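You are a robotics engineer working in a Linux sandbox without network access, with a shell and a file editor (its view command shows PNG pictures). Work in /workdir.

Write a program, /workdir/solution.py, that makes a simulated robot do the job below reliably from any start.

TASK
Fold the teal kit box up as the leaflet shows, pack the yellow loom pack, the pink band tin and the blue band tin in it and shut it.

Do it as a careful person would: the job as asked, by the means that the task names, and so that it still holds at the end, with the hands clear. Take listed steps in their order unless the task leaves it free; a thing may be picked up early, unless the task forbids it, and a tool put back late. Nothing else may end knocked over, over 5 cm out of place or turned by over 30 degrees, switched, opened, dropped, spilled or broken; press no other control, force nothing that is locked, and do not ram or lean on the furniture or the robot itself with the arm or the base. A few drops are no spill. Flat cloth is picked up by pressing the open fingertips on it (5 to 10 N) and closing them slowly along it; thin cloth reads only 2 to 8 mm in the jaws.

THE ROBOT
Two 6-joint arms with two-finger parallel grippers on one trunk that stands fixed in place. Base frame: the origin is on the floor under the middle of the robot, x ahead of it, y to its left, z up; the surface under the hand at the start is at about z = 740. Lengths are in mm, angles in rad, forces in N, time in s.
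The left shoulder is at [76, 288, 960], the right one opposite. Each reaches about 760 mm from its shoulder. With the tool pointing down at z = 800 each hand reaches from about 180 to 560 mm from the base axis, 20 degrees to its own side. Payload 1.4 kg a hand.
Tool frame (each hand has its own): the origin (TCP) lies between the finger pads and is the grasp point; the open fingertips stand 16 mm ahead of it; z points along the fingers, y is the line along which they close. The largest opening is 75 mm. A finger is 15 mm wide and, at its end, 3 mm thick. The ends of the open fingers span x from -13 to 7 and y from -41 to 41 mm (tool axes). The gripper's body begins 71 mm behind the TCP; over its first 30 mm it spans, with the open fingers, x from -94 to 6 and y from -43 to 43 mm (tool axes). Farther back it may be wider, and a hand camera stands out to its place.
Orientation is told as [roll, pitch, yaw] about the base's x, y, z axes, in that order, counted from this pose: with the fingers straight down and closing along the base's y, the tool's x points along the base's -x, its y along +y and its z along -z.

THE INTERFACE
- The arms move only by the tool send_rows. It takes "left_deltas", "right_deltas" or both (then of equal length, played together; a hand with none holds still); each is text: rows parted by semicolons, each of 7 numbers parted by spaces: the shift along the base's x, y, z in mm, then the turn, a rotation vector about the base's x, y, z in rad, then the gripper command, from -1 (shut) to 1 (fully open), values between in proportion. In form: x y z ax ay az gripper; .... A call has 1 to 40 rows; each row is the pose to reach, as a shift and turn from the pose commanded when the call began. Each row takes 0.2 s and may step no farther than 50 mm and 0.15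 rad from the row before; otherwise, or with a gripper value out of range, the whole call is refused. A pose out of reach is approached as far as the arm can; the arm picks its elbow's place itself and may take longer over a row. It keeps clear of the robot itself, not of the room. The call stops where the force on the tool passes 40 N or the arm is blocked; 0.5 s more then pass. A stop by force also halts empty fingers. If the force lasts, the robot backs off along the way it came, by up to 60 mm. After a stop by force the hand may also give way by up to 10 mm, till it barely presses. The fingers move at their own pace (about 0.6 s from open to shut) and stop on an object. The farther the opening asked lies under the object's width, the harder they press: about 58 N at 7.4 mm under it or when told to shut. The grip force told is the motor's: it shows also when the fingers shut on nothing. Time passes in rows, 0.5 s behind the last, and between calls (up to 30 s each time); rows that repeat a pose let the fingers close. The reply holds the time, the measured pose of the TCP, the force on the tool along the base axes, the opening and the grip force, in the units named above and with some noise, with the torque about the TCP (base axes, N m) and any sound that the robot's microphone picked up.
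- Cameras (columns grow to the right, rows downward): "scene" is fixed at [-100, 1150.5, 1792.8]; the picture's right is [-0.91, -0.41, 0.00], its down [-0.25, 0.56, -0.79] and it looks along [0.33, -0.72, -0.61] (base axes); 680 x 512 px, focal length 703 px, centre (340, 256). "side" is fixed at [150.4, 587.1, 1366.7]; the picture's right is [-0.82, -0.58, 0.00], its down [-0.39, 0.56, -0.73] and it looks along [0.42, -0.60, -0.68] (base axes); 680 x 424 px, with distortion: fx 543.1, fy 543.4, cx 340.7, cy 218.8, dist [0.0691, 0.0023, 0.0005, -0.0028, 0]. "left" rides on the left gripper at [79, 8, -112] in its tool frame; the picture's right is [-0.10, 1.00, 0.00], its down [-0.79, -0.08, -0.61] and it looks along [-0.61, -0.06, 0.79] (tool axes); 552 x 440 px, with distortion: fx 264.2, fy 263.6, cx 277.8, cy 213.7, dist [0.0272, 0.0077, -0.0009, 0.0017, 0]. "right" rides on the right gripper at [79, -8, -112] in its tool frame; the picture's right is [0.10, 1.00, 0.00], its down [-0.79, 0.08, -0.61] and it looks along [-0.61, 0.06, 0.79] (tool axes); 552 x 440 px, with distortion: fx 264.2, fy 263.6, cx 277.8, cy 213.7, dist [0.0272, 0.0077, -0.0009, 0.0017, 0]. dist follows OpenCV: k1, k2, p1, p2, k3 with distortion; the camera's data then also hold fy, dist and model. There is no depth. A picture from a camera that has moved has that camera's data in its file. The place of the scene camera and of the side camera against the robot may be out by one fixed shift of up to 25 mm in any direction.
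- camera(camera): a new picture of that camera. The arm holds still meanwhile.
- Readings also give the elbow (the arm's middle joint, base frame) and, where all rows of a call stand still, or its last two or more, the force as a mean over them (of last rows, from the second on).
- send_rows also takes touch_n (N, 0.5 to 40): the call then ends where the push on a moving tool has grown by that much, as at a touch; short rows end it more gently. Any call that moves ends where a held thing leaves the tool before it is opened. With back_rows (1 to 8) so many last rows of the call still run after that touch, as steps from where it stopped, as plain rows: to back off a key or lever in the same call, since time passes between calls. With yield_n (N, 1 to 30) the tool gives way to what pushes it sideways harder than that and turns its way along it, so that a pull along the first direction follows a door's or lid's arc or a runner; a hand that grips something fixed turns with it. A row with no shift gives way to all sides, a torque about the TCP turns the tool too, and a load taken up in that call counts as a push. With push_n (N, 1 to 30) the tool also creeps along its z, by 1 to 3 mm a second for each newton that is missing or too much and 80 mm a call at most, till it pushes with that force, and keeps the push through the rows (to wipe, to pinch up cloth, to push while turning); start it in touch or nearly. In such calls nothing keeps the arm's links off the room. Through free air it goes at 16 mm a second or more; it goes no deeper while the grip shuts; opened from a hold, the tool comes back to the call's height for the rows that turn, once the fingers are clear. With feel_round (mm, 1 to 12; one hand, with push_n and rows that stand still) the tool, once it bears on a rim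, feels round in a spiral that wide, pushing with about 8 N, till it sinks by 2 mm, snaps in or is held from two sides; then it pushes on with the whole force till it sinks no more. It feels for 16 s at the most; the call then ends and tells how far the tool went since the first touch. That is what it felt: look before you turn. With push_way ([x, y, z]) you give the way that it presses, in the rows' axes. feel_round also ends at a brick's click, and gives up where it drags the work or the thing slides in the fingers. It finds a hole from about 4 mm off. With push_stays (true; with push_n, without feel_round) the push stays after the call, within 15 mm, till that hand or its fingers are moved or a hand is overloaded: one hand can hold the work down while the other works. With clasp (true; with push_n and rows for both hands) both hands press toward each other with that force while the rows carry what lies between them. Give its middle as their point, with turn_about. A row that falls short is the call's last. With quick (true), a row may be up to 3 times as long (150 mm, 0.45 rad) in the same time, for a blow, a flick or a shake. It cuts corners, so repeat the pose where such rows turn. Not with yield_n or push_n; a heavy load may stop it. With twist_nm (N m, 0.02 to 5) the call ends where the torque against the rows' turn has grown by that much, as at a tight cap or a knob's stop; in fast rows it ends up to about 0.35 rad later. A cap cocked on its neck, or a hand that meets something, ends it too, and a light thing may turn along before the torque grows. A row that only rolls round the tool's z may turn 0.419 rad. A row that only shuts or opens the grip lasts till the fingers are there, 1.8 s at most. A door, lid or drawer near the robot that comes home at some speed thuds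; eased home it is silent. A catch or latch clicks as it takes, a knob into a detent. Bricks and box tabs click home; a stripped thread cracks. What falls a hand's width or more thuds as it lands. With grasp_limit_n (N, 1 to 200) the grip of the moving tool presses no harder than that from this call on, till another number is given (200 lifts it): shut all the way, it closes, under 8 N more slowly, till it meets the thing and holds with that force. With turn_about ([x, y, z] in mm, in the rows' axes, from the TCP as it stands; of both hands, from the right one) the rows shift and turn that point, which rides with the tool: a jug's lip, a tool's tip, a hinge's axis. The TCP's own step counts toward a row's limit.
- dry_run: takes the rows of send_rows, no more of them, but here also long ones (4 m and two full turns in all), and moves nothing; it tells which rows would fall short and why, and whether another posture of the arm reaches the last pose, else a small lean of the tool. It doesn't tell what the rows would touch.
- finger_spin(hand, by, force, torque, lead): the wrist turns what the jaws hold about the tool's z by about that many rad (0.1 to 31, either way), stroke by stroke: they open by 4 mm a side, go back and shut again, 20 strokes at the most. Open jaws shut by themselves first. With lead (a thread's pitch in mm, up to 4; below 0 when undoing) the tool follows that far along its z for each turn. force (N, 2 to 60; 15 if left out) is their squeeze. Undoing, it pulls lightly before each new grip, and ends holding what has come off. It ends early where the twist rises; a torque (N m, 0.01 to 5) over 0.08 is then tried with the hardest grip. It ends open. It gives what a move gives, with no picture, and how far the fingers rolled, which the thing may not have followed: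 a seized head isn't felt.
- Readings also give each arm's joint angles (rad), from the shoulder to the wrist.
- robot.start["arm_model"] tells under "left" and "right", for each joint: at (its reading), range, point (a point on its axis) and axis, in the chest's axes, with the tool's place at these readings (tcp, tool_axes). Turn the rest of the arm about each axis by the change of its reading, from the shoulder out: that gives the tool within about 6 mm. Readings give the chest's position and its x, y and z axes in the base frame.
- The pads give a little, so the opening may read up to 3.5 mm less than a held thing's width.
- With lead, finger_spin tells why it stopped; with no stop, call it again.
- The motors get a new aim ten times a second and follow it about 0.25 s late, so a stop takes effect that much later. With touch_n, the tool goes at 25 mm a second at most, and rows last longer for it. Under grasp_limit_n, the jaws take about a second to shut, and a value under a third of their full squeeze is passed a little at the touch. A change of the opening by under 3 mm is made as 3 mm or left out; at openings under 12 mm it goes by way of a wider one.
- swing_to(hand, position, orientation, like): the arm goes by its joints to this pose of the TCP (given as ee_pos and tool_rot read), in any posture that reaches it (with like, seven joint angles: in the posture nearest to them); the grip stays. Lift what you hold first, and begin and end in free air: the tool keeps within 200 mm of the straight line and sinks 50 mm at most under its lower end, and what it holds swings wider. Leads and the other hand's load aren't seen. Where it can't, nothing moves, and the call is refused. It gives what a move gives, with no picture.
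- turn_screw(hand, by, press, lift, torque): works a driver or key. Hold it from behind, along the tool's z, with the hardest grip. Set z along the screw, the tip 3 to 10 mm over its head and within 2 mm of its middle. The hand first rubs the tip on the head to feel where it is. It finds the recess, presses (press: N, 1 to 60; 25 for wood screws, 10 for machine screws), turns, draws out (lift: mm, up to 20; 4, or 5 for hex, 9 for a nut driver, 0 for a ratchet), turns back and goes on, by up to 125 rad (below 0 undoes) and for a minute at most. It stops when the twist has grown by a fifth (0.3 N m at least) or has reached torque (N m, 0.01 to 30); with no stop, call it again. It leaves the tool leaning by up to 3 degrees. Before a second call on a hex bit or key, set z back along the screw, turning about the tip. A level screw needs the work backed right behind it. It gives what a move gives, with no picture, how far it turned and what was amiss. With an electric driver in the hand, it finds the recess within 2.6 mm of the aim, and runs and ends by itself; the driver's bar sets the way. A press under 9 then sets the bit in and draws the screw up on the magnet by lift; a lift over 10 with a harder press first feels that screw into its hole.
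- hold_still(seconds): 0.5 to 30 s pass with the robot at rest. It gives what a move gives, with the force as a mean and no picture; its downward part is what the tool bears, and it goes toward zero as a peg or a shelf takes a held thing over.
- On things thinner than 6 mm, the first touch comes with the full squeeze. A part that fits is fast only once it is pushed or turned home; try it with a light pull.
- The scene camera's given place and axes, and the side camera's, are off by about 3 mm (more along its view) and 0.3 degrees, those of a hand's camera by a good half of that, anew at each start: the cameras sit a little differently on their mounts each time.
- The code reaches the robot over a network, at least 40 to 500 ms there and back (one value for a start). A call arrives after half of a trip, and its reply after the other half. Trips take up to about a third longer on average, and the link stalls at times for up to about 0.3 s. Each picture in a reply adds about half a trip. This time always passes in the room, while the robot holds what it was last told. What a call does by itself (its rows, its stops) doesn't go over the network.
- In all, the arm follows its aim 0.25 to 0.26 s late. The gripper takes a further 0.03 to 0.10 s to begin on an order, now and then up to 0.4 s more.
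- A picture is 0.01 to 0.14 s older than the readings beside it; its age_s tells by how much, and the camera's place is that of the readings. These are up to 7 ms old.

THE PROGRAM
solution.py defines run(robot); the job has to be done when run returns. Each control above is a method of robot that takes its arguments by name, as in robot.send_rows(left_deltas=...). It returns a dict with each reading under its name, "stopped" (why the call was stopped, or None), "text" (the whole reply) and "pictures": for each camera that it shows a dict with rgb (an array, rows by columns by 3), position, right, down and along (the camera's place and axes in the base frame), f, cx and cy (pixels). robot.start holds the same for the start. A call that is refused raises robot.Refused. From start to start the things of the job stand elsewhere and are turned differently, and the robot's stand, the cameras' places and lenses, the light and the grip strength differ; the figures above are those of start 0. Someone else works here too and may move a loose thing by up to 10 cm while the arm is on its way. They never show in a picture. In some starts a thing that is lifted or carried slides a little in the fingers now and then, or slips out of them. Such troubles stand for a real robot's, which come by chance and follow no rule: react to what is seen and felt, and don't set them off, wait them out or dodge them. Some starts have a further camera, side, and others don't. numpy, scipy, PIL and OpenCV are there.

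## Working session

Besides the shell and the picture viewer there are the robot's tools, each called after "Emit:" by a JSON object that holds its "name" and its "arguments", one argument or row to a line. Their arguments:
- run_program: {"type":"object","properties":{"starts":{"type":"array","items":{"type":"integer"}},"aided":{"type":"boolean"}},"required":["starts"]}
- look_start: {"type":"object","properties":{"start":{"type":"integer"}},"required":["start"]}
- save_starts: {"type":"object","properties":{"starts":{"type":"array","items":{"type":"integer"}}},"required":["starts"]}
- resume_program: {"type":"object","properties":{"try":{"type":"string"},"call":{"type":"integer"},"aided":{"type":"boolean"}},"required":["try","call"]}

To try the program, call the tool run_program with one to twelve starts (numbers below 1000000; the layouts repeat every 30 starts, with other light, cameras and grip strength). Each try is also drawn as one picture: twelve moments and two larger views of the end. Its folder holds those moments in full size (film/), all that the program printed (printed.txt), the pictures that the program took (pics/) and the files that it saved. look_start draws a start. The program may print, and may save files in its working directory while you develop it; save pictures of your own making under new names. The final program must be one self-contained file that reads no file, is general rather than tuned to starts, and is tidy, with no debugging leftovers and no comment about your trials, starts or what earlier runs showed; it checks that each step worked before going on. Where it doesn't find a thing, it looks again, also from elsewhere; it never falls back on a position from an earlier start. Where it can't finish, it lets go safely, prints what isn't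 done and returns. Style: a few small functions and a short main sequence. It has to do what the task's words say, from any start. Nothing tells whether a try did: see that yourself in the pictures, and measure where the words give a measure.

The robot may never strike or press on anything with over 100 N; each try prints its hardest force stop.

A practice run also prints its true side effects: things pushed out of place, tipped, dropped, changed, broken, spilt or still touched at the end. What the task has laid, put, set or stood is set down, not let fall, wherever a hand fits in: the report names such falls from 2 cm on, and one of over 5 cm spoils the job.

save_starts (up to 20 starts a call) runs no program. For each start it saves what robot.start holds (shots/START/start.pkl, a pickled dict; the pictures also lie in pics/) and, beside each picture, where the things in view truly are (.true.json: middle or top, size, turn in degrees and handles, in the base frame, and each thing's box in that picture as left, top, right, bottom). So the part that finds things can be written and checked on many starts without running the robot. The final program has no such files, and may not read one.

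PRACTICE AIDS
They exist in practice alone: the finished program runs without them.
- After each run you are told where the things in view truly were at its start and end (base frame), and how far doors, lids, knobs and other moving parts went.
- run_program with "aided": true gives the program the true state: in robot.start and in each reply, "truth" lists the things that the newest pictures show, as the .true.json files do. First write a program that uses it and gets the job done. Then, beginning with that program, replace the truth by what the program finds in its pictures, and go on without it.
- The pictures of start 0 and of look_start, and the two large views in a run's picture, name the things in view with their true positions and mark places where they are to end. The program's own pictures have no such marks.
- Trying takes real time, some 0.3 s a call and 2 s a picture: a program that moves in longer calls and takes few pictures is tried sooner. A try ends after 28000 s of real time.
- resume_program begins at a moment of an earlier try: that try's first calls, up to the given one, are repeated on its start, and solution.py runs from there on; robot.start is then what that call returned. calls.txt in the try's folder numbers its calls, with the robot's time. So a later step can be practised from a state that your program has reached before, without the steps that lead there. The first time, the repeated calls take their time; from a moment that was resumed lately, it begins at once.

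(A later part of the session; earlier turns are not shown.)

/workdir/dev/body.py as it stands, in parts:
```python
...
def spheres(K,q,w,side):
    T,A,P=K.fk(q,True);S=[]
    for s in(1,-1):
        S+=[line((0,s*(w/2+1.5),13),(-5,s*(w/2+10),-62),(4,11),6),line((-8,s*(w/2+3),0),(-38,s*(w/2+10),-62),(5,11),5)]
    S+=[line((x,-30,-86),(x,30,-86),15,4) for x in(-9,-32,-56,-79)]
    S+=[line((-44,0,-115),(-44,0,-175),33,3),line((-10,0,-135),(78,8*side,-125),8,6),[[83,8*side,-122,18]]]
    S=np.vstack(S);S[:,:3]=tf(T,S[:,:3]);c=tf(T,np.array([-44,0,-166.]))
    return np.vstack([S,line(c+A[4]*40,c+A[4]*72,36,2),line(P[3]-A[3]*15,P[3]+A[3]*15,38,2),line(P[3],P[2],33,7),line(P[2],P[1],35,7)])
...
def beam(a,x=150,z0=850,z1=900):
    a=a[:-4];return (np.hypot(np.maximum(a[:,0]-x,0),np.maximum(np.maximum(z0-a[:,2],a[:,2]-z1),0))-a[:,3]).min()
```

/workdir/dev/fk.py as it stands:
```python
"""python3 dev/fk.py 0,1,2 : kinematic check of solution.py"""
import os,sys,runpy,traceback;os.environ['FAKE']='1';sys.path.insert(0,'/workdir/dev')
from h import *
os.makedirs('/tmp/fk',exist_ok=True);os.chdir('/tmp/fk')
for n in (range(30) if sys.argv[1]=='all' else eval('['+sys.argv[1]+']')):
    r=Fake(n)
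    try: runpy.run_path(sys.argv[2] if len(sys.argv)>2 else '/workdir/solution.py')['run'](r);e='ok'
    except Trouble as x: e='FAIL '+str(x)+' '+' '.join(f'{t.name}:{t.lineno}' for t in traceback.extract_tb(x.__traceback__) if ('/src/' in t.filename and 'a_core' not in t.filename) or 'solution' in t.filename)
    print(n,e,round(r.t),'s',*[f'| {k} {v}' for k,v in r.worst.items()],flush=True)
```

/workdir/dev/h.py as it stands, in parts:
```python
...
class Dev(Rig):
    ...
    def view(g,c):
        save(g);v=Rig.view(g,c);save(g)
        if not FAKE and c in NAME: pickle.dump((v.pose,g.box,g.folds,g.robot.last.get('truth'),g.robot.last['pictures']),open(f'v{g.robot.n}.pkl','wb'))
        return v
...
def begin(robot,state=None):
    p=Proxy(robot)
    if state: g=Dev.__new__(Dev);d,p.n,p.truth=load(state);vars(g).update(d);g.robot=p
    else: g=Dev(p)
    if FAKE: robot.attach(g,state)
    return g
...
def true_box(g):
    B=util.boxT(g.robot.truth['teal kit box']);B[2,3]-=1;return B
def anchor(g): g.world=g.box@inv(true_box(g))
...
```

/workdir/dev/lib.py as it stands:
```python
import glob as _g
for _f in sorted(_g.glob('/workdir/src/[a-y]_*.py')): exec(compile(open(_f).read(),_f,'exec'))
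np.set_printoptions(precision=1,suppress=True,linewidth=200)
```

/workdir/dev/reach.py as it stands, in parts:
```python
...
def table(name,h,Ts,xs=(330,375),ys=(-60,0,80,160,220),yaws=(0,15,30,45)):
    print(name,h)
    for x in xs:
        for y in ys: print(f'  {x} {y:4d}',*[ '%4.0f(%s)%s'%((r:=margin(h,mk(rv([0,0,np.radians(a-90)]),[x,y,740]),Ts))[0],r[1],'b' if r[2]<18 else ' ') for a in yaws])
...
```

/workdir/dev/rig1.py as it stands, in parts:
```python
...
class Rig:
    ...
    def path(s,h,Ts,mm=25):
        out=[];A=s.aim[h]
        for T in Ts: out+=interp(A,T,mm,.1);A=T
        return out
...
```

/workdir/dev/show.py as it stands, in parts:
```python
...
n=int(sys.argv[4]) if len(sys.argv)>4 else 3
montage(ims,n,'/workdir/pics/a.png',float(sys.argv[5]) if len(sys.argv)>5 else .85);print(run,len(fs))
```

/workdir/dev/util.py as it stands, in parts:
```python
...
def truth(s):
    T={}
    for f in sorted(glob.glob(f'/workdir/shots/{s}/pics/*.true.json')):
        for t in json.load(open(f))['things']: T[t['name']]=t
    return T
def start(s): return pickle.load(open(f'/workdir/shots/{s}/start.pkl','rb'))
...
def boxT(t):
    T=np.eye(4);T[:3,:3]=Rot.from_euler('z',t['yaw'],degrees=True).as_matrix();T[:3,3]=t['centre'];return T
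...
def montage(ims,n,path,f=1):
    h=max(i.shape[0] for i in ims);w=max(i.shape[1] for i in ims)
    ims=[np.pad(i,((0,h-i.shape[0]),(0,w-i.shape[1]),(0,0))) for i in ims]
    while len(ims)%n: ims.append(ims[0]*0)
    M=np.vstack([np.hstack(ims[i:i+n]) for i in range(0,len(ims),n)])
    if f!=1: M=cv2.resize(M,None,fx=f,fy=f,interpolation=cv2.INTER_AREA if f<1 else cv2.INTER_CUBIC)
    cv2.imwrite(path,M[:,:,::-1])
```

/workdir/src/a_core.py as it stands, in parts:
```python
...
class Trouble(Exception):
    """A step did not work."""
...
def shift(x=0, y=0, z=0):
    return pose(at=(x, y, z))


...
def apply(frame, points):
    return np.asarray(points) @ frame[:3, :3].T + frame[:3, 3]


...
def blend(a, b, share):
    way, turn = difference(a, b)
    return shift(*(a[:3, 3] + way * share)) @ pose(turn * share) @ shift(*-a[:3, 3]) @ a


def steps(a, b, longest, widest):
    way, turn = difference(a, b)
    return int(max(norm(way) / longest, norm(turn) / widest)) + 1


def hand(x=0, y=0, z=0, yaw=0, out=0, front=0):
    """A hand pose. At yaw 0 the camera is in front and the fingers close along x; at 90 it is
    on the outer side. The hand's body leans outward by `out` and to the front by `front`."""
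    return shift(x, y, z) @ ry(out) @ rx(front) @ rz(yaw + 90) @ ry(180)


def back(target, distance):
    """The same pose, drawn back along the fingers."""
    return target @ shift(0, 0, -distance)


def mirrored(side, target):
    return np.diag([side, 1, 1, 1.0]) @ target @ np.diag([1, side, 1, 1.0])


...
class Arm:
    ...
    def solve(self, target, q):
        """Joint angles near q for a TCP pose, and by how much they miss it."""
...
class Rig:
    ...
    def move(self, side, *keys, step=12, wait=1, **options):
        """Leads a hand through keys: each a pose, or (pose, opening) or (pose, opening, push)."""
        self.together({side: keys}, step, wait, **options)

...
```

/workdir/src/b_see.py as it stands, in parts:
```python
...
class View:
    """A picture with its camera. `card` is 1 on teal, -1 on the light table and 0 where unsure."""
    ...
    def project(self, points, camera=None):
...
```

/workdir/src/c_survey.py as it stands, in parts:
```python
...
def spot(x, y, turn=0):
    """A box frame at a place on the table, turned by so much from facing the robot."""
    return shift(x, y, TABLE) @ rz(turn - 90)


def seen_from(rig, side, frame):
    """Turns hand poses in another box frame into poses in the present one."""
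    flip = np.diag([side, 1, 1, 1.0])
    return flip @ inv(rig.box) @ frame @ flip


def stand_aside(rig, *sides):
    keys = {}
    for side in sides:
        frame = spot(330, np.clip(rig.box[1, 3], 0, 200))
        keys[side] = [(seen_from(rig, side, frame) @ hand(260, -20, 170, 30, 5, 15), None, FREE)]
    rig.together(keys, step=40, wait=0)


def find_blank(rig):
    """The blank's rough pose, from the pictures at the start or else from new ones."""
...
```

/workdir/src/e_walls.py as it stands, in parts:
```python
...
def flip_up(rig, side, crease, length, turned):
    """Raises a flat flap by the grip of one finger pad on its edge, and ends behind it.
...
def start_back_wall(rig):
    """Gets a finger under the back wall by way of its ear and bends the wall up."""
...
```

```bash
cd /workdir; cat > dev/maps.py <<'E'
"""reach maps: maps(fn) records the keys of fn(rig) and tries them at many box poses"""
import os,sys;os.environ['FAKE']='1';sys.path.insert(0,'/workdir/dev')
from h import *
S=util.start(19);K={s:kin.Kin(S['arm_model'][NAME[s]]) for s in NAME}
class Rec(Rig):
    def __init__(g):
        g.arms={s:Arm(s,S) for s in NAME};g.box=spot(375,100);g.folds={};g.heard='click';g.keys={s:[] for s in NAME};g.last={s:hand(250,0,150,30,5,15) for s in NAME}
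        for a in g.arms.values(): a.opening=1.2
    def aim(g,s): return g.last[s]
    tip=aim
    def together(g,keys,*a,**k):
        f=sys._getframe()
        while 'a_core' in f.f_code.co_filename or f.f_code.co_name=='together': f=f.f_back
        for s,ks in keys.items():
            for key in ks:
                T=key[0] if isinstance(key,tuple) else key
                if not np.allclose(T,g.last[s],atol=.02) and (not g.keys[s] or steps(T,g.keys[s][-1][0],12,.1)>1): g.keys[s].append((T,f.f_lineno))
                g.last[s]=T
    def settle(g,*a,**k): pass
ARM={s:Arm(s,S) for s in NAME}
def fast(s,T):
    """analytic posture"""
    a=ARM[s];q=a.q;A=a.tip()
    for k in (1,2,3): q,m=a.solve(blend(A,T,k/3)@inv(TIP),q)
    return q,m
def margin(s,B,keys):
    a=ARM[s];best=(99,'',0);bm=999;q=None
    for T,ln in keys:
        G=B@mirrored(s,T)
        q,m=fast(s,G) if q is None else a.solve(G@inv(TIP),q)
        if m>1: q,m=fast(s,G)
        if m>1: return -99,'x',ln,0
        g=np.degrees(np.minimum(q-a.range[:,0],a.range[:,1]-q));bm=min(bm,body.beam(body.spheres(K[s],q,40,-s)))
        if g.min()<best[0]: best=(g.min(),str(g.argmin()+1),ln)
    return *best,bm
def cell(r): return '%4.0f(%s:%-3d)%s'%(*r[:3],'b%-3.0f'%r[3] if r[3]<18 and r[1]!='x' else '    ')
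def keymap(name,s,keys,xs=(375,),ys=(0,80,160,240),yaws=(-15,0,15,30)):
    keys=[k if isinstance(k,tuple) else (k,i) for i,k in enumerate(keys)]
    print(name,NAME[s],'yaws',yaws)
    for x in xs:
        for y in ys: print(f'  {x} {y:4d}',*[cell(margin(s,spot(x,y,a),keys)) for a in yaws])
def maps(fn,sides=(LEFT,RIGHT),name='',**k):
    g=Rec();fn(g)
    for s in sides:
        if g.keys[s]: keymap(name or fn.__name__,s,g.keys[s],**k)
E
cat > /tmp/t2.py <<'E'
import sys;sys.path.insert(0,'/workdir/dev')
from maps import *
kw=dict(xs=(280,350,440),ys=(0,110,230),yaws=(-33,-15,0,15,33))
for yaw,out,front in((0,52,0),(30,52,0),(60,52,0),(90,52,0),(0,42,0),(0,52,15),(45,45,0)):
    keymap(f'under {yaw} {out} {front}',LEFT,[hand(x,y,z,yaw,out,front) for x,y,z in((150,80,20),(68,49,38))],**kw)
E
time python3 /tmp/t2.py
```

```text
under 0 52 0 left yaws (-33, -15, 0, 15, 33)
  280    0    2(4:0  )       36(5:1  )       36(5:0  )       28(3:1  )        5(3:0  )b-16
  280  110   -7(4:0  )       21(4:0  )       36(5:1  )       33(3:1  )       12(3:1  )b-16
  280  230  -99(x:0  )       -1(4:0  )       14(4:0  )       28(4:0  )       35(3:1  )b-16
  350    0  -99(x:0  )       23(4:0  )       36(5:0  )       38(5:0  )       21(3:0  )    
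  350  110  -99(x:0  )        2(4:0  )       31(4:0  )       36(5:0  )       27(3:1  )    
  350  230  -99(x:0  )      -99(x:0  )        2(4:0  )       25(4:0  )       36(5:1  )    
  440    0  -99(x:0  )      -99(x:0  )       36(4:0  )       38(5:0  )       43(3:0  )    
  440  110  -99(x:0  )      -99(x:0  )        6(4:0  )       36(5:0  )       38(5:0  )    
  440  230  -99(x:0  )      -99(x:0  )      -99(x:0  )       13(4:0  )       36(5:0  )    
under 30 52 0 left yaws (-33, -15, 0, 15, 33)
  280    0    7(4:0  )       36(5:1  )       36(5:0  )       28(3:1  )        4(3:0  )b7  
  280  110   -2(4:0  )       23(4:0  )       36(5:1  )       31(3:1  )       11(3:1  )b7  
  280  230  -21(4:0  )        1(4:0  )       16(4:0  )       29(4:0  )       32(3:1  )b7  
  350    0  -99(x:0  )       26(4:0  )       36(5:0  )       38(5:0  )       21(3:0  )    
  350  110  -99(x:0  )        6(4:0  )       33(4:0  )       36(5:0  )       26(3:1  )    
  350  230  -99(x:0  )      -99(x:0  )        5(4:0  )       26(4:0  )       36(5:1  )    
  440    0  -99(x:0  )      -99(x:0  )       36(5:0  )       38(5:0  )       43(3:0  )    
  440  110  -99(x:0  )      -99(x:0  )       12(4:0  )       36(5:0  )       38(5:0  )    
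  440  230  -99(x:0  )      -99(x:0  )      -99(x:0  )       16(4:0  )       36(5:0  )    
under 60 52 0 left yaws (-33, -15, 0, 15, 33)
  280    0   13(4:0  )       36(5:0  )       36(5:0  )       26(3:1  )        2(3:0  )    
  280  110    2(4:0  )       25(4:0  )       36(6:0  )       27(3:1  )        8(3:1  )    
  280  230  -13(4:0  )        4(4:0  )       13(6:0  )       19(6:0  )       27(6:0  )    
  350    0  -99(x:0  )       30(4:0  )       36(5:0  )       39(5:0  )       18(3:0  )    
  350  110  -99(x:0  )       11(4:0  )       36(4:0  )       36(5:0  )       24(3:1  )    
  350  230  -99(x:0  )      -16(4:0  )        9(4:0  )       28(6:0  )       36(5:1  )    
  440    0  -99(x:0  )      -99(x:0  )       36(5:0  )       39(5:0  )       40(3:0  )    
  440  110  -99(x:0  )      -99(x:0  )       19(4:0  )       36(5:0  )       39(5:0  )    
  440  230  -99(x:0  )      -99(x:0  )      -99(x:0  )       21(4:0  )       36(5:0  )    
under 90 52 0 left yaws (-33, -15, 0, 15, 33)
  280    0    1(6:0  )       20(6:0  )       36(5:0  )       22(3:1  )       -2(3:0  )b17 
  280  110  -17(6:0  )       -6(6:0  )        5(6:0  )       18(6:0  )        3(3:1  )b17 
  280  230  -32(6:0  )      -25(6:0  )      -19(6:0  )      -12(6:0  )       -4(6:0  )b17 
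  350    0  -99(x:0  )       17(6:0  )       36(5:0  )       38(3:1  )       14(3:0  )    
  350  110  -99(x:0  )       -4(6:0  )        9(6:0  )       26(6:0  )       19(3:1  )    
  350  230  -99(x:0  )      -22(6:0  )      -13(6:0  )       -3(6:0  )       12(6:0  )    
  440    0  -99(x:0  )      -99(x:0  )       35(6:0  )       40(5:0  )       36(3:0  )    
  440  110  -99(x:0  )      -99(x:0  )       13(6:0  )       32(6:0  )       40(5:0  )    
  440  230  -99(x:0  )      -99(x:0  )      -10(4:0  )        7(6:0  )       28(6:0  )    
under 0 42 0 left yaws (-33, -15, 0, 15, 33)
  280    0   15(4:0  )       45(4:0  )       46(5:0  )       32(3:1  )        8(3:0  )b-18
  280  110    9(4:0  )       31(4:0  )       46(5:1  )       34(3:1  )       15(3:1  )b-18
  280  230   -5(4:0  )       12(4:0  )       25(4:0  )       38(4:0  )       33(3:1  )b-18
  350    0  -99(x:0  )       29(4:0  )       46(5:0  )       48(5:0  )       25(3:0  )    
  350  110  -99(x:0  )       15(4:0  )       38(4:0  )       46(5:0  )       31(3:1  )    
  350  230  -99(x:0  )      -99(x:0  )       15(4:0  )       34(4:0  )       45(3:1  )    
  440    0  -99(x:0  )      -99(x:0  )       35(4:0  )       48(5:0  )       48(3:0  )    
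  440  110  -99(x:0  )      -99(x:0  )       17(4:0  )       46(5:0  )       48(5:0  )    
  440  230  -99(x:0  )      -99(x:0  )      -99(x:0  )       22(4:0  )       46(5:0  )    
under 0 52 15 left yaws (-33, -15, 0, 15, 33)
  280    0   35(5:0  )       35(5:0  )       29(3:1  )       14(3:1  )b7    -17(4:0  )b-13
  280  110   22(4:0  )       35(5:1  )       32(3:1  )       15(3:1  )b7     -3(3:1  )b-9 
  280  230   -2(4:0  )       18(4:0  )       34(4:0  )       35(5:1  )b7     18(3:1  )b-9 
  350    0   16(4:0  )       35(5:0  )       39(5:0  )       31(3:1  )        8(3:0  )b14 
  350  110  -99(x:0  )       35(5:1  )       35(5:0  )       31(3:1  )       12(3:1  )    
  350  230  -99(x:0  )        6(4:0  )       30(4:0  )       35(5:1  )       27(3:1  )    
  440    0  -99(x:0  )       35(5:0  )       39(5:0  )       45(5:0  )       29(3:0  )    
  440  110  -99(x:0  )      -99(x:0  )       35(5:0  )       38(5:0  )       33(3:1  )    
  440  230  -99(x:0  )      -99(x:0  )       16(4:0  )       35(5:0  )       37(5:0  )    
under 45 45 0 left yaws (-33, -15, 0, 15, 33)
  280    0   18(4:0  )       43(5:0  )       43(5:0  )       31(3:1  )        7(3:0  )b5  
  280  110   10(4:0  )       31(4:0  )       43(5:1  )       31(3:1  )       13(3:1  )b5  
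  280  230   -3(4:0  )       12(4:0  )       25(4:0  )       37(4:0  )       29(3:1  )b5  
  350    0  -99(x:0  )       32(4:0  )       43(5:0  )       46(5:0  )       23(3:0  )    
  350  110  -99(x:0  )       17(4:0  )       39(4:0  )       43(5:0  )       29(3:1  )    
  350  230  -99(x:0  )       -5(4:0  )       16(4:0  )       34(4:0  )       42(3:1  )    
  440    0  -99(x:0  )      -99(x:0  )       40(4:0  )       46(5:0  )       46(3:0  )    
  440  110  -99(x:0  )      -99(x:0  )       21(4:0  )       43(5:0  )       46(5:0  )    
  440  230  -99(x:0  )      -99(x:0  )      -99(x:0  )       25(4:0  )       43(5:0  )    
real	0m3.119s
user	0m3.288s
sys	0m0.032s
```

```bash
cd /workdir; cat > /tmp/t3.py <<'E'
import sys;sys.path.insert(0,'/workdir/dev')
from h import *
ims=[]
for n in eval(sys.argv[1]):
    S=util.start(n);t=util.truth(n);B=util.boxT(t['teal kit box']);v=View(S['pictures']['scene'])
    sc=.5;Y,X=np.meshgrid(np.arange(520,-330,-1/sc),np.arange(800,100,-1/sc))
    uv=v.project(np.stack([X,Y,X*0+740],-1)).astype(np.float32);im=cv2.remap(v.rgb.astype(np.uint8),uv[...,0],uv[...,1],cv2.INTER_CUBIC)
    px=lambda P:np.int32(np.c_[(520-P[:,1])*sc,(800-P[:,0])*sc]*8)
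    for F,c in((B,(255,255,0)),(spot(B[0,3],B[1,3],5),(255,0,0))):
        for k,p in PANELS.items(): cv2.polylines(im,[px(apply(F,np.c_[p[3],np.zeros(len(p[3]))]))],True,c,1,cv2.LINE_AA,3)
    cv2.putText(im,str(n),(5,20),0,.7,(255,0,0),2);ims.append(im)
util.montage(ims,4,'/workdir/pics/a.png')
E
python3 /tmp/t3.py 1,14,19,23,25,26,2,18,16,20,28,4
```

```text
(no output)
```

View /workdir/pics/a.png

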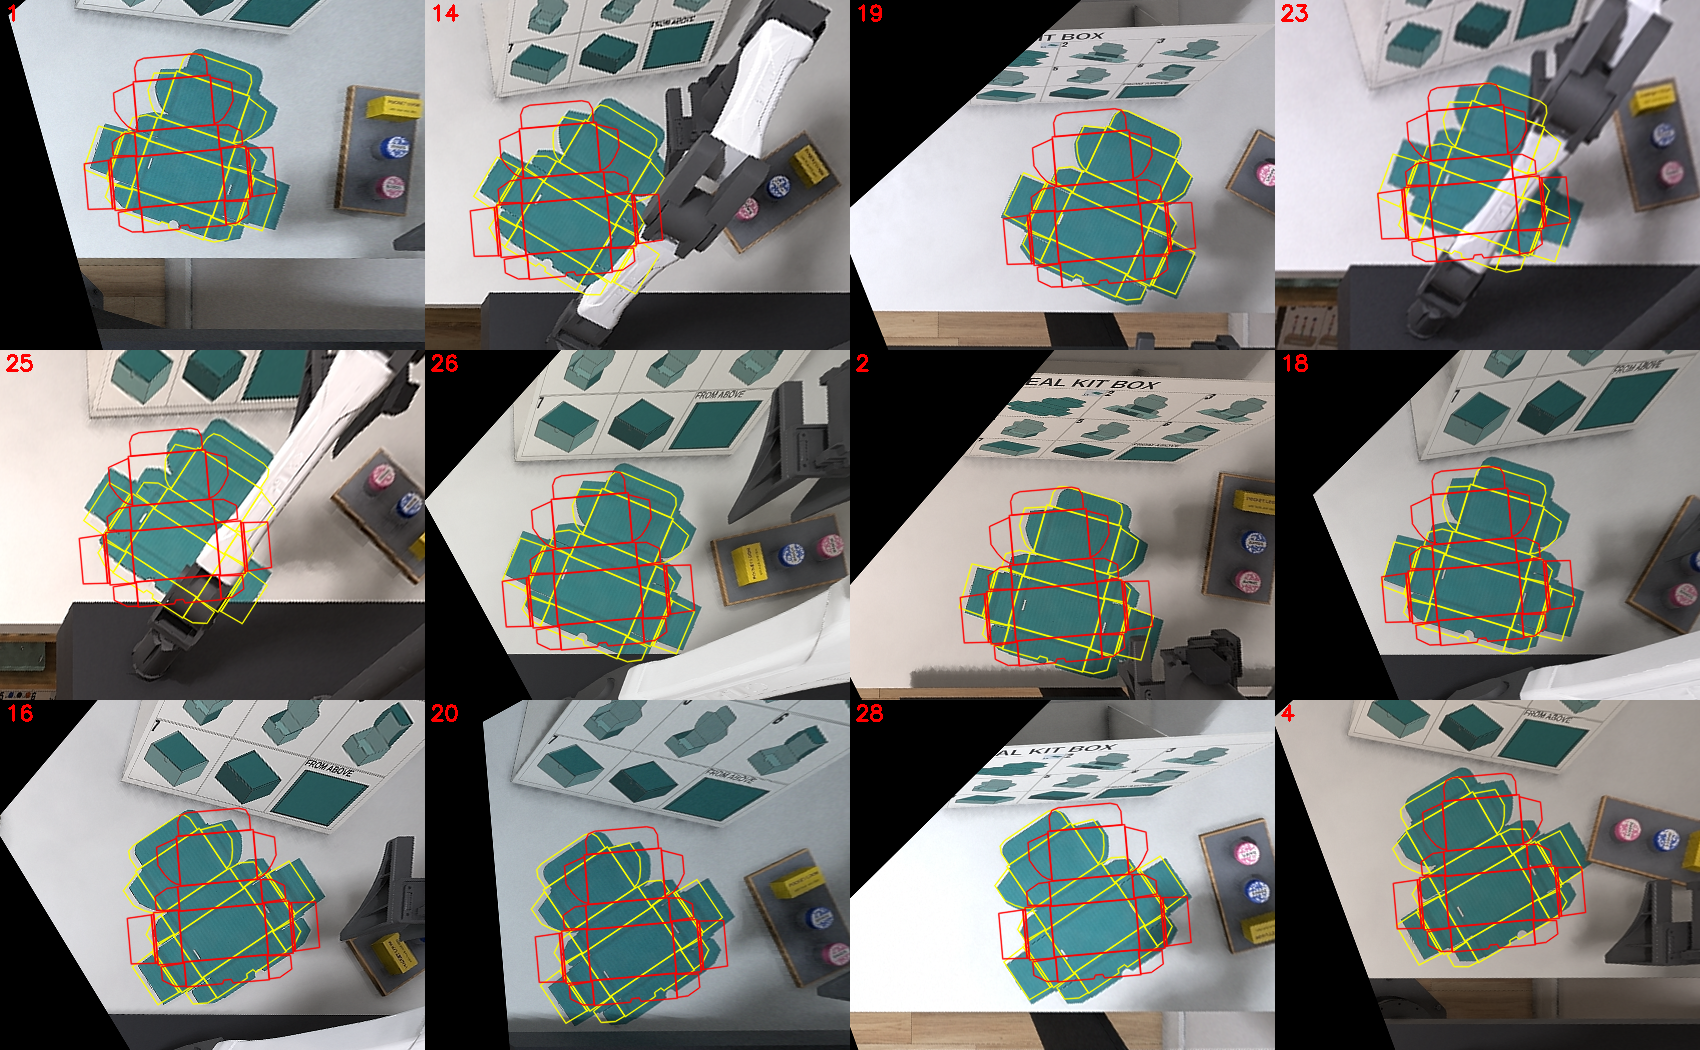

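```bash
cd /workdir; cat > /tmp/t2.py <<'E'
import sys;sys.path.insert(0,'/workdir/dev')
from maps import *
kw=dict(xs=(330,375,420),ys=(40,110,190,255),yaws=(-15,0,15,30,45,60))
for out in (45,35):
  keymap(f'back ear up {out}',RIGHT,[hand(x,y,22,-90,out) for x,y in((114,95),(106,26),(61,48))],**kw)
kw=dict(xs=(375,),ys=(40,110,190,255),yaws=(-45,-30,-15,0,15,30))
keymap(f'back ear up',LEFT,[hand(x,y,22,-90,45) for x,y in((114,95),(106,26),(61,48))],**kw)
kw=dict(xs=(375,),ys=(40,110,190,255),yaws=(-30,-15,0,15,30,45))
for s in (LEFT,RIGHT):
  keymap(f'front ear',s,[hand(x,-y,22,90,36) for x,y in((114,95),(106,26),(61,48))],**kw)
  keymap(f'grab',s,[hand(50,-51,33,90,38),back(hand(50,-51,73,90,38),30)],**kw)
  keymap(f'roll',s,[hand(x,0,z,0,r,35) for x,z,r in((205,8,45),(110,80,35),(74,50,30),(84,22,-3),(84,22,-15))],**kw)
E
time python3 /tmp/t2.py
```

```text
back ear up 45 right yaws (-15, 0, 15, 30, 45, 60)
  330   40  -21(6:2  )        0(6:2  )       20(6:2  )       12(4:0  )      -99(x:0  )      -99(x:0  )    
  330  110  -32(6:2  )      -12(6:2  )        8(6:2  )      -99(x:0  )      -99(x:0  )      -99(x:0  )    
  330  190  -40(6:2  )      -22(6:2  )       -3(6:2  )      -99(x:0  )      -99(x:0  )      -99(x:0  )    
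  330  255  -45(6:1  )      -28(6:2  )      -10(6:2  )      -99(x:0  )      -99(x:0  )      -99(x:0  )    
  375   40  -17(6:2  )        3(6:2  )       23(6:2  )      -99(x:0  )      -99(x:0  )      -99(x:0  )    
  375  110  -28(6:2  )       -8(6:2  )       12(6:2  )      -99(x:0  )      -99(x:0  )      -99(x:0  )    
  375  190  -36(6:2  )      -18(6:2  )        1(6:2  )      -99(x:0  )      -99(x:0  )      -99(x:0  )    
  375  255  -42(6:2  )      -24(6:2  )      -99(x:0  )      -99(x:0  )      -99(x:0  )      -99(x:0  )    
  420   40  -15(6:2  )        6(6:2  )      -99(x:0  )      -99(x:0  )      -99(x:0  )      -99(x:0  )    
  420  110  -25(6:2  )       -5(6:2  )      -99(x:0  )      -99(x:0  )      -99(x:0  )      -99(x:0  )    
  420  190  -33(6:2  )      -15(6:2  )      -99(x:0  )      -99(x:0  )      -99(x:0  )      -99(x:0  )    
  420  255  -38(6:2  )      -21(6:2  )      -99(x:0  )      -99(x:0  )      -99(x:0  )      -99(x:0  )    
back ear up 35 right yaws (-15, 0, 15, 30, 45, 60)
  330   40  -19(6:2  )       -0(6:2  )       18(6:2  )       20(4:0  )      -99(x:0  )      -99(x:0  )    
  330  110  -30(6:2  )      -11(6:2  )        8(6:2  )      -99(x:0  )      -99(x:0  )      -99(x:0  )    
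  330  190  -38(6:2  )      -20(6:2  )       -2(6:2  )      -99(x:0  )      -99(x:0  )      -99(x:0  )    
  330  255  -44(6:1  )      -26(6:2  )       -8(6:2  )      -99(x:0  )      -99(x:0  )      -99(x:0  )    
  375   40  -16(6:2  )        3(6:2  )       21(6:2  )      -99(x:0  )      -99(x:0  )      -99(x:0  )    
  375  110  -26(6:2  )       -7(6:2  )       11(6:2  )      -99(x:0  )      -99(x:0  )      -99(x:0  )    
  375  190  -34(6:2  )      -16(6:2  )        2(6:2  )      -99(x:0  )      -99(x:0  )      -99(x:0  )    
  375  255  -40(6:2  )      -22(6:2  )      -99(x:0  )      -99(x:0  )      -99(x:0  )      -99(x:0  )    
  420   40  -13(6:2  )        5(6:2  )       17(4:0  )      -99(x:0  )      -99(x:0  )      -99(x:0  )    
  420  110  -23(6:2  )       -4(6:2  )      -99(x:0  )      -99(x:0  )      -99(x:0  )      -99(x:0  )    
  420  190  -31(6:2  )      -13(6:2  )      -99(x:0  )      -99(x:0  )      -99(x:0  )      -99(x:0  )    
  420  255  -36(6:2  )      -19(6:2  )      -99(x:0  )      -99(x:0  )      -99(x:0  )      -99(x:0  )    
back ear up left yaws (-45, -30, -15, 0, 15, 30)
  375   40  -99(x:0  )      -99(x:0  )       27(4:0  )       19(6:2  )       -1(6:2  )      -22(6:2  )    
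  375  110  -99(x:0  )      -99(x:0  )       16(4:0  )       35(6:2  )       16(6:2  )       -4(6:2  )    
  375  190  -99(x:0  )      -99(x:0  )       -2(4:0  )       26(4:0  )       36(6:2  )       18(6:2  )    
  375  255  -99(x:0  )      -99(x:0  )      -99(x:0  )       11(4:0  )       32(4:0  )       35(6:2  )    
front ear left yaws (-30, -15, 0, 15, 30, 45)
  375   40    3(6:0  )       24(6:0  )       27(3:0  )       16(3:0  )       14(3:0  )b13    19(3:0  )b-8 
  375  110  -11(6:0  )        6(6:0  )       28(3:0  )       13(3:0  )        5(3:0  )b13     7(3:0  )b-8 
  375  190  -25(6:0  )      -12(6:0  )        5(6:0  )       19(3:0  )        5(3:0  )b13    -3(3:0  )b-8 
  375  255  -34(6:0  )      -23(6:0  )      -10(6:0  )        7(6:0  )       13(3:0  )b13    -1(3:0  )b-8 
grab left yaws (-30, -15, 0, 15, 30, 45)
  375   40   12(6:1  )       33(6:1  )       41(3:0  )       33(3:0  )       30(3:0  )       31(3:0  )    
  375  110   -1(6:1  )       18(6:1  )       38(3:0  )       27(3:0  )       21(3:0  )       20(3:0  )    
  375  190  -16(6:1  )       -1(6:1  )       18(6:1  )       28(3:0  )       18(3:0  )       13(3:0  )    
  375  255  -26(6:1  )      -13(6:1  )        2(6:1  )       22(6:1  )       22(3:0  )       13(3:0  )    
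roll left yaws (-30, -15, 0, 15, 30, 45)
  375   40   34(5:0  )       36(3:2  )       24(3:1  )        4(3:0  )b-8   -65(4:0  )b-33  -15(4:0  )b-36
  375  110   33(5:0  )       33(3:3  )       23(3:2  )       11(3:1  )b10   -17(4:0  )b-33  -33(3:0  )b-33
  375  190   23(4:0  )       27(3:4  )       24(3:3  )       14(3:2  )        3(3:1  )b-33  -70(2:0  )b-36
  375  255   -2(4:0  )       26(3:4  )       23(3:4  )       19(3:2  )        8(3:2  )b-33   -1(3:1  )b-36
front ear right yaws (-30, -15, 0, 15, 30, 45)
  375   40   28(3:0  )b-17   26(3:0  )b7     33(3:0  )       41(6:1  )       18(6:0  )       -1(6:0  )    
  375  110   43(3:0  )b-11   39(3:0  )b15    43(3:0  )       52(6:1  )       30(6:0  )        9(6:0  )    
  375  190   64(3:0  )b-7    57(3:0  )       58(3:0  )       57(5:1  )       38(4:1  )      -99(x:1  )    
  375  255   62(2:2  )b-4    64(2:2  )       63(2:2  )       56(4:1  )       25(4:1  )      -99(x:1  )    
grab right yaws (-30, -15, 0, 15, 30, 45)
  375   40   43(3:0  )       44(3:0  )       50(3:0  )       49(6:1  )       26(6:1  )        6(6:1  )    
  375  110   58(3:1  )       57(3:1  )       62(3:0  )       54(5:1  )       37(6:1  )       14(4:1  )    
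  375  190   74(2:0  )       75(2:0  )       66(5:1  )       55(4:1  )       35(4:1  )       -1(4:1  )    
  375  255   62(2:0  )       64(2:0  )       63(4:1  )       50(4:1  )       25(4:1  )      -99(x:0  )    
roll right yaws (-30, -15, 0, 15, 30, 45)
  375   40  -19(4:0  )b-33   -1(4:0  )b-18   21(3:0  )       42(3:1  )       37(5:0  )       34(5:0  )    
  375  110    7(3:0  )b-33    7(4:0  )b-17   23(3:0  )       45(3:0  )       41(5:0  )       36(5:0  )    
  375  190  -99(x:4  )        1(4:4  )b-9    31(4:0  )       50(4:0  )       47(5:0  )       39(5:0  )    
  375  255  -99(x:3  )      -99(x:3  )      -99(x:4  )      -99(x:4  )       32(3:4  )       32(3:0  )    
real	0m4.253s
user	0m4.352s
sys	0m0.064s
```

```bash
cd /workdir; cat > /tmp/t2.py <<'E'
import sys;sys.path.insert(0,'/workdir/dev')
from maps import *
kw=dict(xs=(330,375),ys=(110,190,255),yaws=(-20,-10,0,10,20,30))
for yaw,out,front in ((-70,45,0),(-75,45,10),(-90,45,15),(-60,45,10)):
  T=hand(0,0,0,yaw,out,front);c=T[:3,1]*np.sign(T[1,1])
  keymap(f'back ear up {yaw} {out} {front} azim {np.degrees(np.arctan2(-c[0],c[1])):.0f} tilt {np.degrees(np.arcsin(c[2])):.0f}',RIGHT,[hand(x,y,22,yaw,out,front) for x,y in((106,26),(61,48))],**kw)
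keymap(f'back ear outside',RIGHT,[hand(x,y,22,90,55) for x,y in((114,95),(106,26),(61,48))],**kw)
E
time python3 /tmp/t2.py
```

```text
back ear up -70 45 0 azim 14 tilt 14 right yaws (-20, -10, 0, 10, 20, 30)
  330  110  -16(6:1  )       -4(6:1  )        9(6:1  )       22(6:1  )       35(6:1  )       35(4:0  )    
  330  190  -25(6:0  )      -13(6:1  )       -1(6:1  )       11(6:1  )       24(6:1  )       12(3:1  )    
  330  255  -30(6:0  )      -18(6:1  )       -7(6:1  )        5(6:1  )       18(6:1  )      -99(x:0  )    
  375  110  -13(6:1  )       -0(6:1  )       12(6:1  )       25(6:1  )       39(6:1  )      -99(x:1  )    
  375  190  -21(6:1  )       -9(6:1  )        3(6:1  )       15(6:1  )       28(6:1  )      -99(x:0  )    
  375  255  -26(6:0  )      -15(6:1  )       -4(6:1  )        9(6:1  )      -99(x:1  )      -99(x:0  )    
back ear up -75 45 10 azim 4 tilt 18 right yaws (-20, -10, 0, 10, 20, 30)
  330  110  -27(6:1  )b9    -15(6:1  )       -4(6:1  )        8(6:1  )       20(6:1  )       33(6:1  )    
  330  190  -35(6:0  )b14   -23(6:1  )      -12(6:1  )       -1(6:1  )       11(6:1  )       23(6:1  )    
  330  255  -39(6:0  )b18   -27(6:1  )      -17(6:1  )       -7(6:1  )        5(6:1  )       16(6:1  )    
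  375  110  -23(6:1  )      -12(6:1  )       -1(6:1  )       11(6:1  )       24(6:1  )       36(6:1  )    
  375  190  -30(6:0  )      -20(6:1  )       -9(6:1  )        2(6:1  )       14(6:1  )       27(6:1  )    
  375  255  -35(6:0  )      -24(6:1  )      -14(6:1  )       -3(6:1  )        8(6:1  )      -99(x:1  )    
back ear up -90 45 15 azim -11 tilt 11 right yaws (-20, -10, 0, 10, 20, 30)
  330  110  -46(6:0  )b-15  -34(6:1  )      -23(6:1  )      -12(6:1  )        0(6:1  )       13(6:1  )    
  330  190  -53(6:0  )b-8   -41(6:1  )      -31(6:1  )      -20(6:1  )       -9(6:1  )        3(6:1  )    
  330  255  -57(6:0  )b-4   -45(6:0  )      -35(6:1  )      -25(6:1  )      -14(6:1  )       -3(6:1  )    
  375  110  -41(6:1  )      -31(6:1  )      -20(6:1  )       -8(6:1  )        4(6:1  )       16(6:1  )    
  375  190  -49(6:0  )      -38(6:1  )      -27(6:1  )      -17(6:1  )       -5(6:1  )        7(6:1  )    
  375  255  -53(6:0  )      -42(6:1  )      -32(6:1  )      -22(6:1  )      -11(6:1  )        0(6:1  )    
back ear up -60 45 10 azim 16 tilt 27 right yaws (-20, -10, 0, 10, 20, 30)
  330  110  -11(6:1  )        0(6:1  )       12(6:1  )       23(6:1  )       35(6:1  )       43(5:0  )    
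  330  190  -18(6:0  )       -7(6:1  )        3(6:1  )       14(6:1  )       26(6:1  )       38(6:1  )    
  330  255  -23(6:0  )      -12(6:1  )       -2(6:1  )        9(6:1  )       20(6:1  )       24(3:1  )    
  375  110   -7(6:1  )        4(6:1  )       15(6:1  )       27(6:1  )       39(6:1  )       43(5:0  )    
  375  190  -14(6:0  )       -4(6:1  )        7(6:1  )       18(6:1  )       29(6:1  )       20(3:1  )    
  375  255  -19(6:0  )       -8(6:1  )        2(6:1  )       12(6:1  )       23(6:1  )      -99(x:0  )    
back ear outside right yaws (-20, -10, 0, 10, 20, 30)
  330  110   28(3:1  )       36(3:1  )       40(5:0  )       36(5:0  )       34(5:0  )        8(4:0  )    
  330  190   42(3:1  )       49(3:1  )       46(5:0  )       40(5:0  )       35(5:0  )      -99(x:0  )    
  330  255   53(4:1  )       59(5:0  )       50(5:0  )       43(5:0  )      -99(x:0  )      -99(x:0  )    
  375  110   37(3:1  )       45(5:0  )       39(5:0  )       35(5:0  )       28(4:0  )      -99(x:0  )    
  375  190   50(3:1  )       51(5:0  )       44(5:0  )       38(5:0  )      -99(x:0  )      -99(x:0  )    
  375  255   58(4:1  )       56(5:0  )       48(5:0  )       39(3:0  )      -99(x:0  )      -99(x:0  )    
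real	0m1.540s
user	0m1.643s
sys	0m0.060s
```

```bash
cd /workdir; cat > src/d_hands.py <<'E'


# ---------------------------------------------------------------- holding and moving the box

def lowest(target, width=0):
    """How far the lowest corner of the fingertips lies under the point between them."""
    return -min((target[:3, :3] @ (x, y, 0))[2] for x in (-5, 6) for y in (-3 - width / 2, 3 + width / 2))


def on_card(target, width=0):
    return shift(z=CARD + lowest(target, width) - 1) @ target


def press_on(rig, side, target, width=44, force=18):
    """Presses both fingertips on flat card."""
    target = on_card(target, width)
    rig.move(side, (back(shift(z=50) @ target, 40), width, FREE), shift(z=12) @ target, step=30, wait=0)
    rig.move(side, target, (target, None, (0, 0, -1.5)), (target, None, (0, 0, -force)), step=5)


def lift_off(rig, *sides):
    rig.together({side: [(rig.aim(side), None, FREE), shift(z=12) @ rig.aim(side),
                         back(shift(z=50) @ rig.aim(side), 60)] for side in sides}, step=25, wait=0)


def drag(rig, goal):
    """Slides the open blank to a new place under the fingertips of both hands."""
    starts, ends = {}, {}
    for side in NAME:
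        turned = seen_from(rig, side, spot(0, 0)) @ hand(yaw=50, out=22, front=4)
        turned[:3, 3] = 0
        starts[side] = shift(110) @ on_card(turned)
        ends[side] = shift(*apply(seen_from(rig, side, goal), (110, 0, 0))) @ on_card(turned)
    rig.together({side: [(shift(z=70) @ at, 0, FREE), shift(z=12) @ at] for side, at in starts.items()}, step=30, wait=0)
    rig.together({side: [at, (at, None, (0, 0, -1.5)), (at, None, (0, 0, -5))] for side, at in starts.items()}, step=5)
    keys = {}
    for side in NAME:
        way, off = ends[side][:3, 3] - starts[side][:3, 3], rig.tip(side)[:3, 3] - starts[side][:3, 3]
        off = shift(*off[:2])
        keys[side] = [(off @ starts[side], None, 1.8 * way / max(norm(way), 5) - (0, 0, 5)), off @ ends[side]]
    rig.together(keys, step=12)
    rig.box = goal
    for arm in rig.arms.values():
        arm.aim = arm.tip()
    lift_off(rig, LEFT, RIGHT)


def grab(rig, side, out=38, height=33):
    """Takes the box by its front wall and presses it on the table."""
    grip = hand(50, -51, height, 90, out)
    rig.move(side, (back(shift(z=40) @ grip, 30), 30, FREE), back(grip, 35), grip, (grip, 0), grip, step=20)
    if not 0.5 < rig.arms[side].opening < 3:
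        raise Trouble("the front wall is not between the fingers")
    rig.move(side, (grip, None, (0, 0, -15)))


def let_go(rig, side, *then):
    aim = rig.aim(side)
    rig.move(side, (aim, None, FREE), (aim, rig.arms[side].opening + 18), aim, back(aim, 55), *then, step=20, wait=0)


def carry(rig, side, goal):
    """Moves the box by its front wall, just clear of the table."""
    grip = rig.aim(side)
    moved = seen_from(rig, side, goal) @ grip
    rig.move(side, (grip, None, FREE), shift(z=3) @ grip, shift(z=3) @ moved, moved, (moved, None, (0, 0, -15)), wait=2)
    rig.box = goal
E
cat >> src/e_walls.py <<'E'


def fold_front_wall(rig):
    """Bends the front wall far enough over for it to spring back to upright."""
    press_on(rig, RIGHT, hand(62, 22, 0, 90, 45), 36)
    flip_up(rig, LEFT, shift(52, -51) @ rz(-90), 50.2, hand(yaw=90, out=10, front=4))

    def pad(angle, front, push):
        place = hand(40, -51 - 38 * cos(angle), 38 * sin(angle) + 1, 90, 20, front)
        return place @ shift(0, -18), 36, push

    rig.move(LEFT, pad(90, 12, (0, 2, 0)), pad(110, 12, (0, 2.5, -1)), pad(130, 8, (0, 2.5, -2.5)),
             pad(145, 8, (0, 2.5, -6)), pad(157, 8, (0, 2.5, -12)), step=7)
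    rig.move(LEFT, pad(140, 8, (0, 1, -2)), pad(120, 8, FREE), pad(100, 10, FREE), pad(75, 12, FREE),
             shift(0, 0, 45) @ pad(70, 12, FREE)[0], step=12, wait=0)
    rig.folds["front"] = 87
    lift_off(rig, RIGHT)


def fold_back_wall(rig):
    """The same for the back wall, with a fingertip from behind; the lid goes over with it."""
    def finger(x, y, z, push=FREE):
        return hand(x, y, z, 0, 50), 0, push

    def behind(angle, push=FREE):
        return finger(66, 57 + 38 * cos(angle), 38 * sin(angle) + 3, push)

    press_on(rig, RIGHT, hand(150, 0, 0, 90, 45), 44)
    rig.move(LEFT, finger(175, 85, 60), finger(140, 88, 10), step=25, wait=0)
    rig.move(LEFT, finger(95, 86, 9), finger(72, 82, 15), finger(70, 68, 24, (0, -1, 0)), behind(90, (0, -1.5, 0)),
             behind(110, (0, -2.5, -1)), behind(130, (0, -2.5, -2.5)), behind(145, (0, -2.5, -6)),
             behind(157, (0, -2.5, -12)), step=8)
    rig.move(LEFT, behind(140, (0, -1, -2)), behind(120), behind(100), behind(75), finger(75, 85, 30), finger(150, 100, 40),
             step=12, wait=0)
    rig.folds.update({"back": 87, ("back ear", LEFT): 0})
    lift_off(rig, RIGHT)
E
cat > src/f_sides.py <<'E'


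# ---------------------------------------------------------------- the ears and the side walls

def fold_back_ear(rig, side):
    """Sweeps the ear round against its wall, with the fingertip low so that the wall stays up."""
    sweep = [hand(x, y, z, 0, out, front) for x, y, z, out, front in (
        (175, 100, 60, 50, 0), (114, 96, 14, 50, 0), (117, 56, 12, 50, 0), (114, 36, 11, 48, 10), (103, 20, 10, 42, 27),
        (86, 12, 9, 34, 40), (66, 15, 9, 26, 45), (52, 26, 9, 22, 45), (47, 38, 9, 22, 45))]
    rig.move(side, (sweep[0], 0, FREE), sweep[1], step=25, wait=0)
    rig.move(side, *sweep[2:-1], (sweep[-1], None, (0, 1, 0)), step=10, wait=2)
    rig.move(side, (hand(47, 12, 14, 0, 22, 45), None, FREE), hand(65, 0, 65, 0, 25, 40), step=15, wait=0)
    rig.folds["back ear", side] = 88


def fold_front_ear(rig, side):
    """Sweeps the ear round against the wall that the other hand holds."""
    sweep = [hand(x, y, z, 75, 36, front) for x, y, z, front in (
        (160, -60, 80, 8), (135, -97, 55, 0), (112, -95, 22, 0), (114, -55, 22, 4), (112, -36, 22, 8), (101, -22, 22, 12),
        (84, -15, 22, 12), (64, -17, 22, 12), (49, -25, 22, 10), (42, -35, 22, 8))]
    rig.move(side, (sweep[0], 0, FREE), *sweep[1:3], step=25, wait=0)
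    rig.move(side, *sweep[3:-1], (sweep[-1], None, (0, -1.5, 0)), step=10, wait=2)
    rig.move(side, (hand(44, -20, 30, 75, 36, 12), None, FREE), hand(70, -15, 75, 75, 36, 12), step=15, wait=0)
    rig.folds["front ear", side] = 88


def roll_side(rig, side):
    """Raises a side flap, rolls it over the ears and pinches the double wall together."""
    def inner(x, z, out, width=0, inward=0, up=0):
        return hand(x, 0, z, 0, out, 35) @ shift(0, -width / 2), width, (-inward, 0, up)

    def outer(x, z, out, width, up=0):
        return hand(x, 0, z, 0, out, 35) @ shift(0, width / 2), width, (0, 0, up)

    def under(wall, top):
        """A point of the inner wall's underside at these angles of the creases."""
        return (85.7 + 50 * cos(wall) + 4.7 * cos(wall + top / 2) + 30 * cos(wall + top),
                0.75 + 50 * sin(wall) + 4.7 * sin(wall + top / 2) + 30 * sin(wall + top))

    grip = rig.aim(-side)
    rig.move(side, inner(205, 70, 35), inner(205, 8, 45), step=25, wait=0)
    rig.move(-side, (grip, None, FREE), shift(85, 0, 6) @ ry(5) @ shift(-85) @ grip, step=8)
    rig.move(side, inner(178, 7, 45), step=10, wait=0)
    rig.move(-side, grip, (grip, None, (0, 0, -15)), step=8)
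    rig.move(side, inner(165, 25, 45), inner(*under(30, 18), 45, 0, 0.5, 0.5), inner(*under(50, 28), 42, 0, 1),
             inner(*under(70, 35), 35, 0, 1.3))
    rig.move(side, inner(*under(88, 45), 30, 20, 1.5, -0.5), inner(*under(91, 70), 30, 42, 1, -1.5),
             inner(53, 50, 30, 42, 0.5, -2), inner(55, 35, 20, 36, 0, -2), inner(64, 24, 8, 24, 0, -1.5), step=10)
    rig.move(side, outer(87, 22, -3, 17), outer(87, 22, 4, 12, 0.5), outer(86.5, 22, 12, 0, 0.5), step=6, wait=2)
    rig.move(side, outer(84, 22, 0, 0, -2), step=6, wait=2)
    if not 4 < rig.arms[side].opening < 7.5:
        raise Trouble("a side wall did not roll over")
    let_go(rig, side)
    rig.folds.update({("outer", side): 90, ("top", side): 90, ("inner", side): 90})


def lock_side(rig, side):
    """Presses on the top of a double wall till its tabs click into the floor."""
    def tips(z, force=0):
        return hand(83, 0, z, 75, 38), 20, (0, 0, -force)

    rig.move(side, tips(90), tips(60), step=20, wait=0)
    rig.move(side, tips(54), tips(54, 2), tips(54, 16), step=4)
    lift_off(rig, side)
E
cat > solution.py <<'E'
import sys;sys.path.insert(0,'/workdir/dev')
from h import *
def run(robot):
    g=begin(robot);find_blank(g);stand_aside(g,LEFT,RIGHT)
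    x,y=g.box[:2,3];drag(g,spot(min(x-8,400),y+20,8))
    start_back_wall(g);y=max(g.box[1,3],90);drag(g,spot(378,min(y,255),8))
    fold_front_wall(g);fold_back_wall(g);stand_aside(g,LEFT)
    for s in(LEFT,RIGHT):
        grab(g,-s);carry(g,-s,spot(378,min(y,255),2 if s<0 else 14));fold_back_ear(g,s);fold_front_ear(g,s);roll_side(g,s);lock_side(g,s);let_go(g,-s);stand_aside(g,-s)
E
time python3 dev/fk.py all
```

```text
0 FAIL a side wall did not roll over run:9 roll_side:52 161 s
1 FAIL a side wall did not roll over run:9 roll_side:52 163 s
2 FAIL a side wall did not roll over run:9 roll_side:52 163 s | drag:34l beam15 | drag:35l beam15 | drag:41l beam16
3 FAIL a side wall did not roll over run:9 roll_side:52 162 s
4 FAIL a side wall did not roll over run:9 roll_side:52 162 s
5 FAIL the left hand cannot reach far enough run:9 fold_back_ear:10 119 s | start_back_wall:49l joint3
6 FAIL a side wall did not roll over run:9 roll_side:52 162 s
7 FAIL the left hand cannot reach far enough run:7 fold_back_wall:80 88 s | start_back_wall:49l joint2
8 FAIL the left hand cannot reach far enough run:9 fold_back_ear:10 118 s
9 FAIL a side wall did not roll over run:9 roll_side:52 162 s
10 FAIL the left hand cannot reach far enough run:9 fold_back_ear:10 120 s | lift_off:22l beam16
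11 FAIL a side wall did not roll over run:9 roll_side:52 161 s | fold_back_ear:10l joint4
12 FAIL a side wall did not roll over run:9 roll_side:52 161 s
13 FAIL the left hand cannot reach far enough run:9 fold_back_ear:10 120 s | drag:34l beam17 | drag:35l beam17 | drag:41l beam18
14 FAIL the left hand cannot reach far enough run:6 start_back_wall:49 39 s
15 FAIL a side wall did not roll over run:9 roll_side:52 162 s
16 FAIL a side wall did not roll over run:9 roll_side:52 162 s
17 FAIL a side wall did not roll over run:9 roll_side:52 161 s
18 FAIL a side wall did not roll over run:9 roll_side:52 163 s
19 FAIL a side wall did not roll over run:9 roll_side:52 162 s
20 FAIL a side wall did not roll over run:9 roll_side:52 162 s | drag:34l beam11 | drag:35l beam11 | drag:41l beam12
21 FAIL the left hand cannot reach far enough run:6 start_back_wall:45 30 s
22 FAIL the left hand cannot reach far enough run:9 fold_back_ear:10 120 s
23 FAIL a side wall did not roll over run:9 roll_side:52 161 s
24 FAIL a side wall did not roll over run:9 roll_side:52 161 s
25 FAIL the left hand cannot reach far enough run:9 fold_back_ear:10 120 s
26 FAIL the left hand cannot reach far enough run:9 fold_back_ear:10 120 s
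27 FAIL a side wall did not roll over run:9 roll_side:52 160 s
28 FAIL a side wall did not roll over run:9 roll_side:52 162 s
29 FAIL a side wall did not roll over run:9 roll_side:52 162 s
real	1m7.468s
user	1m6.962s
sys	0m0.310s
```

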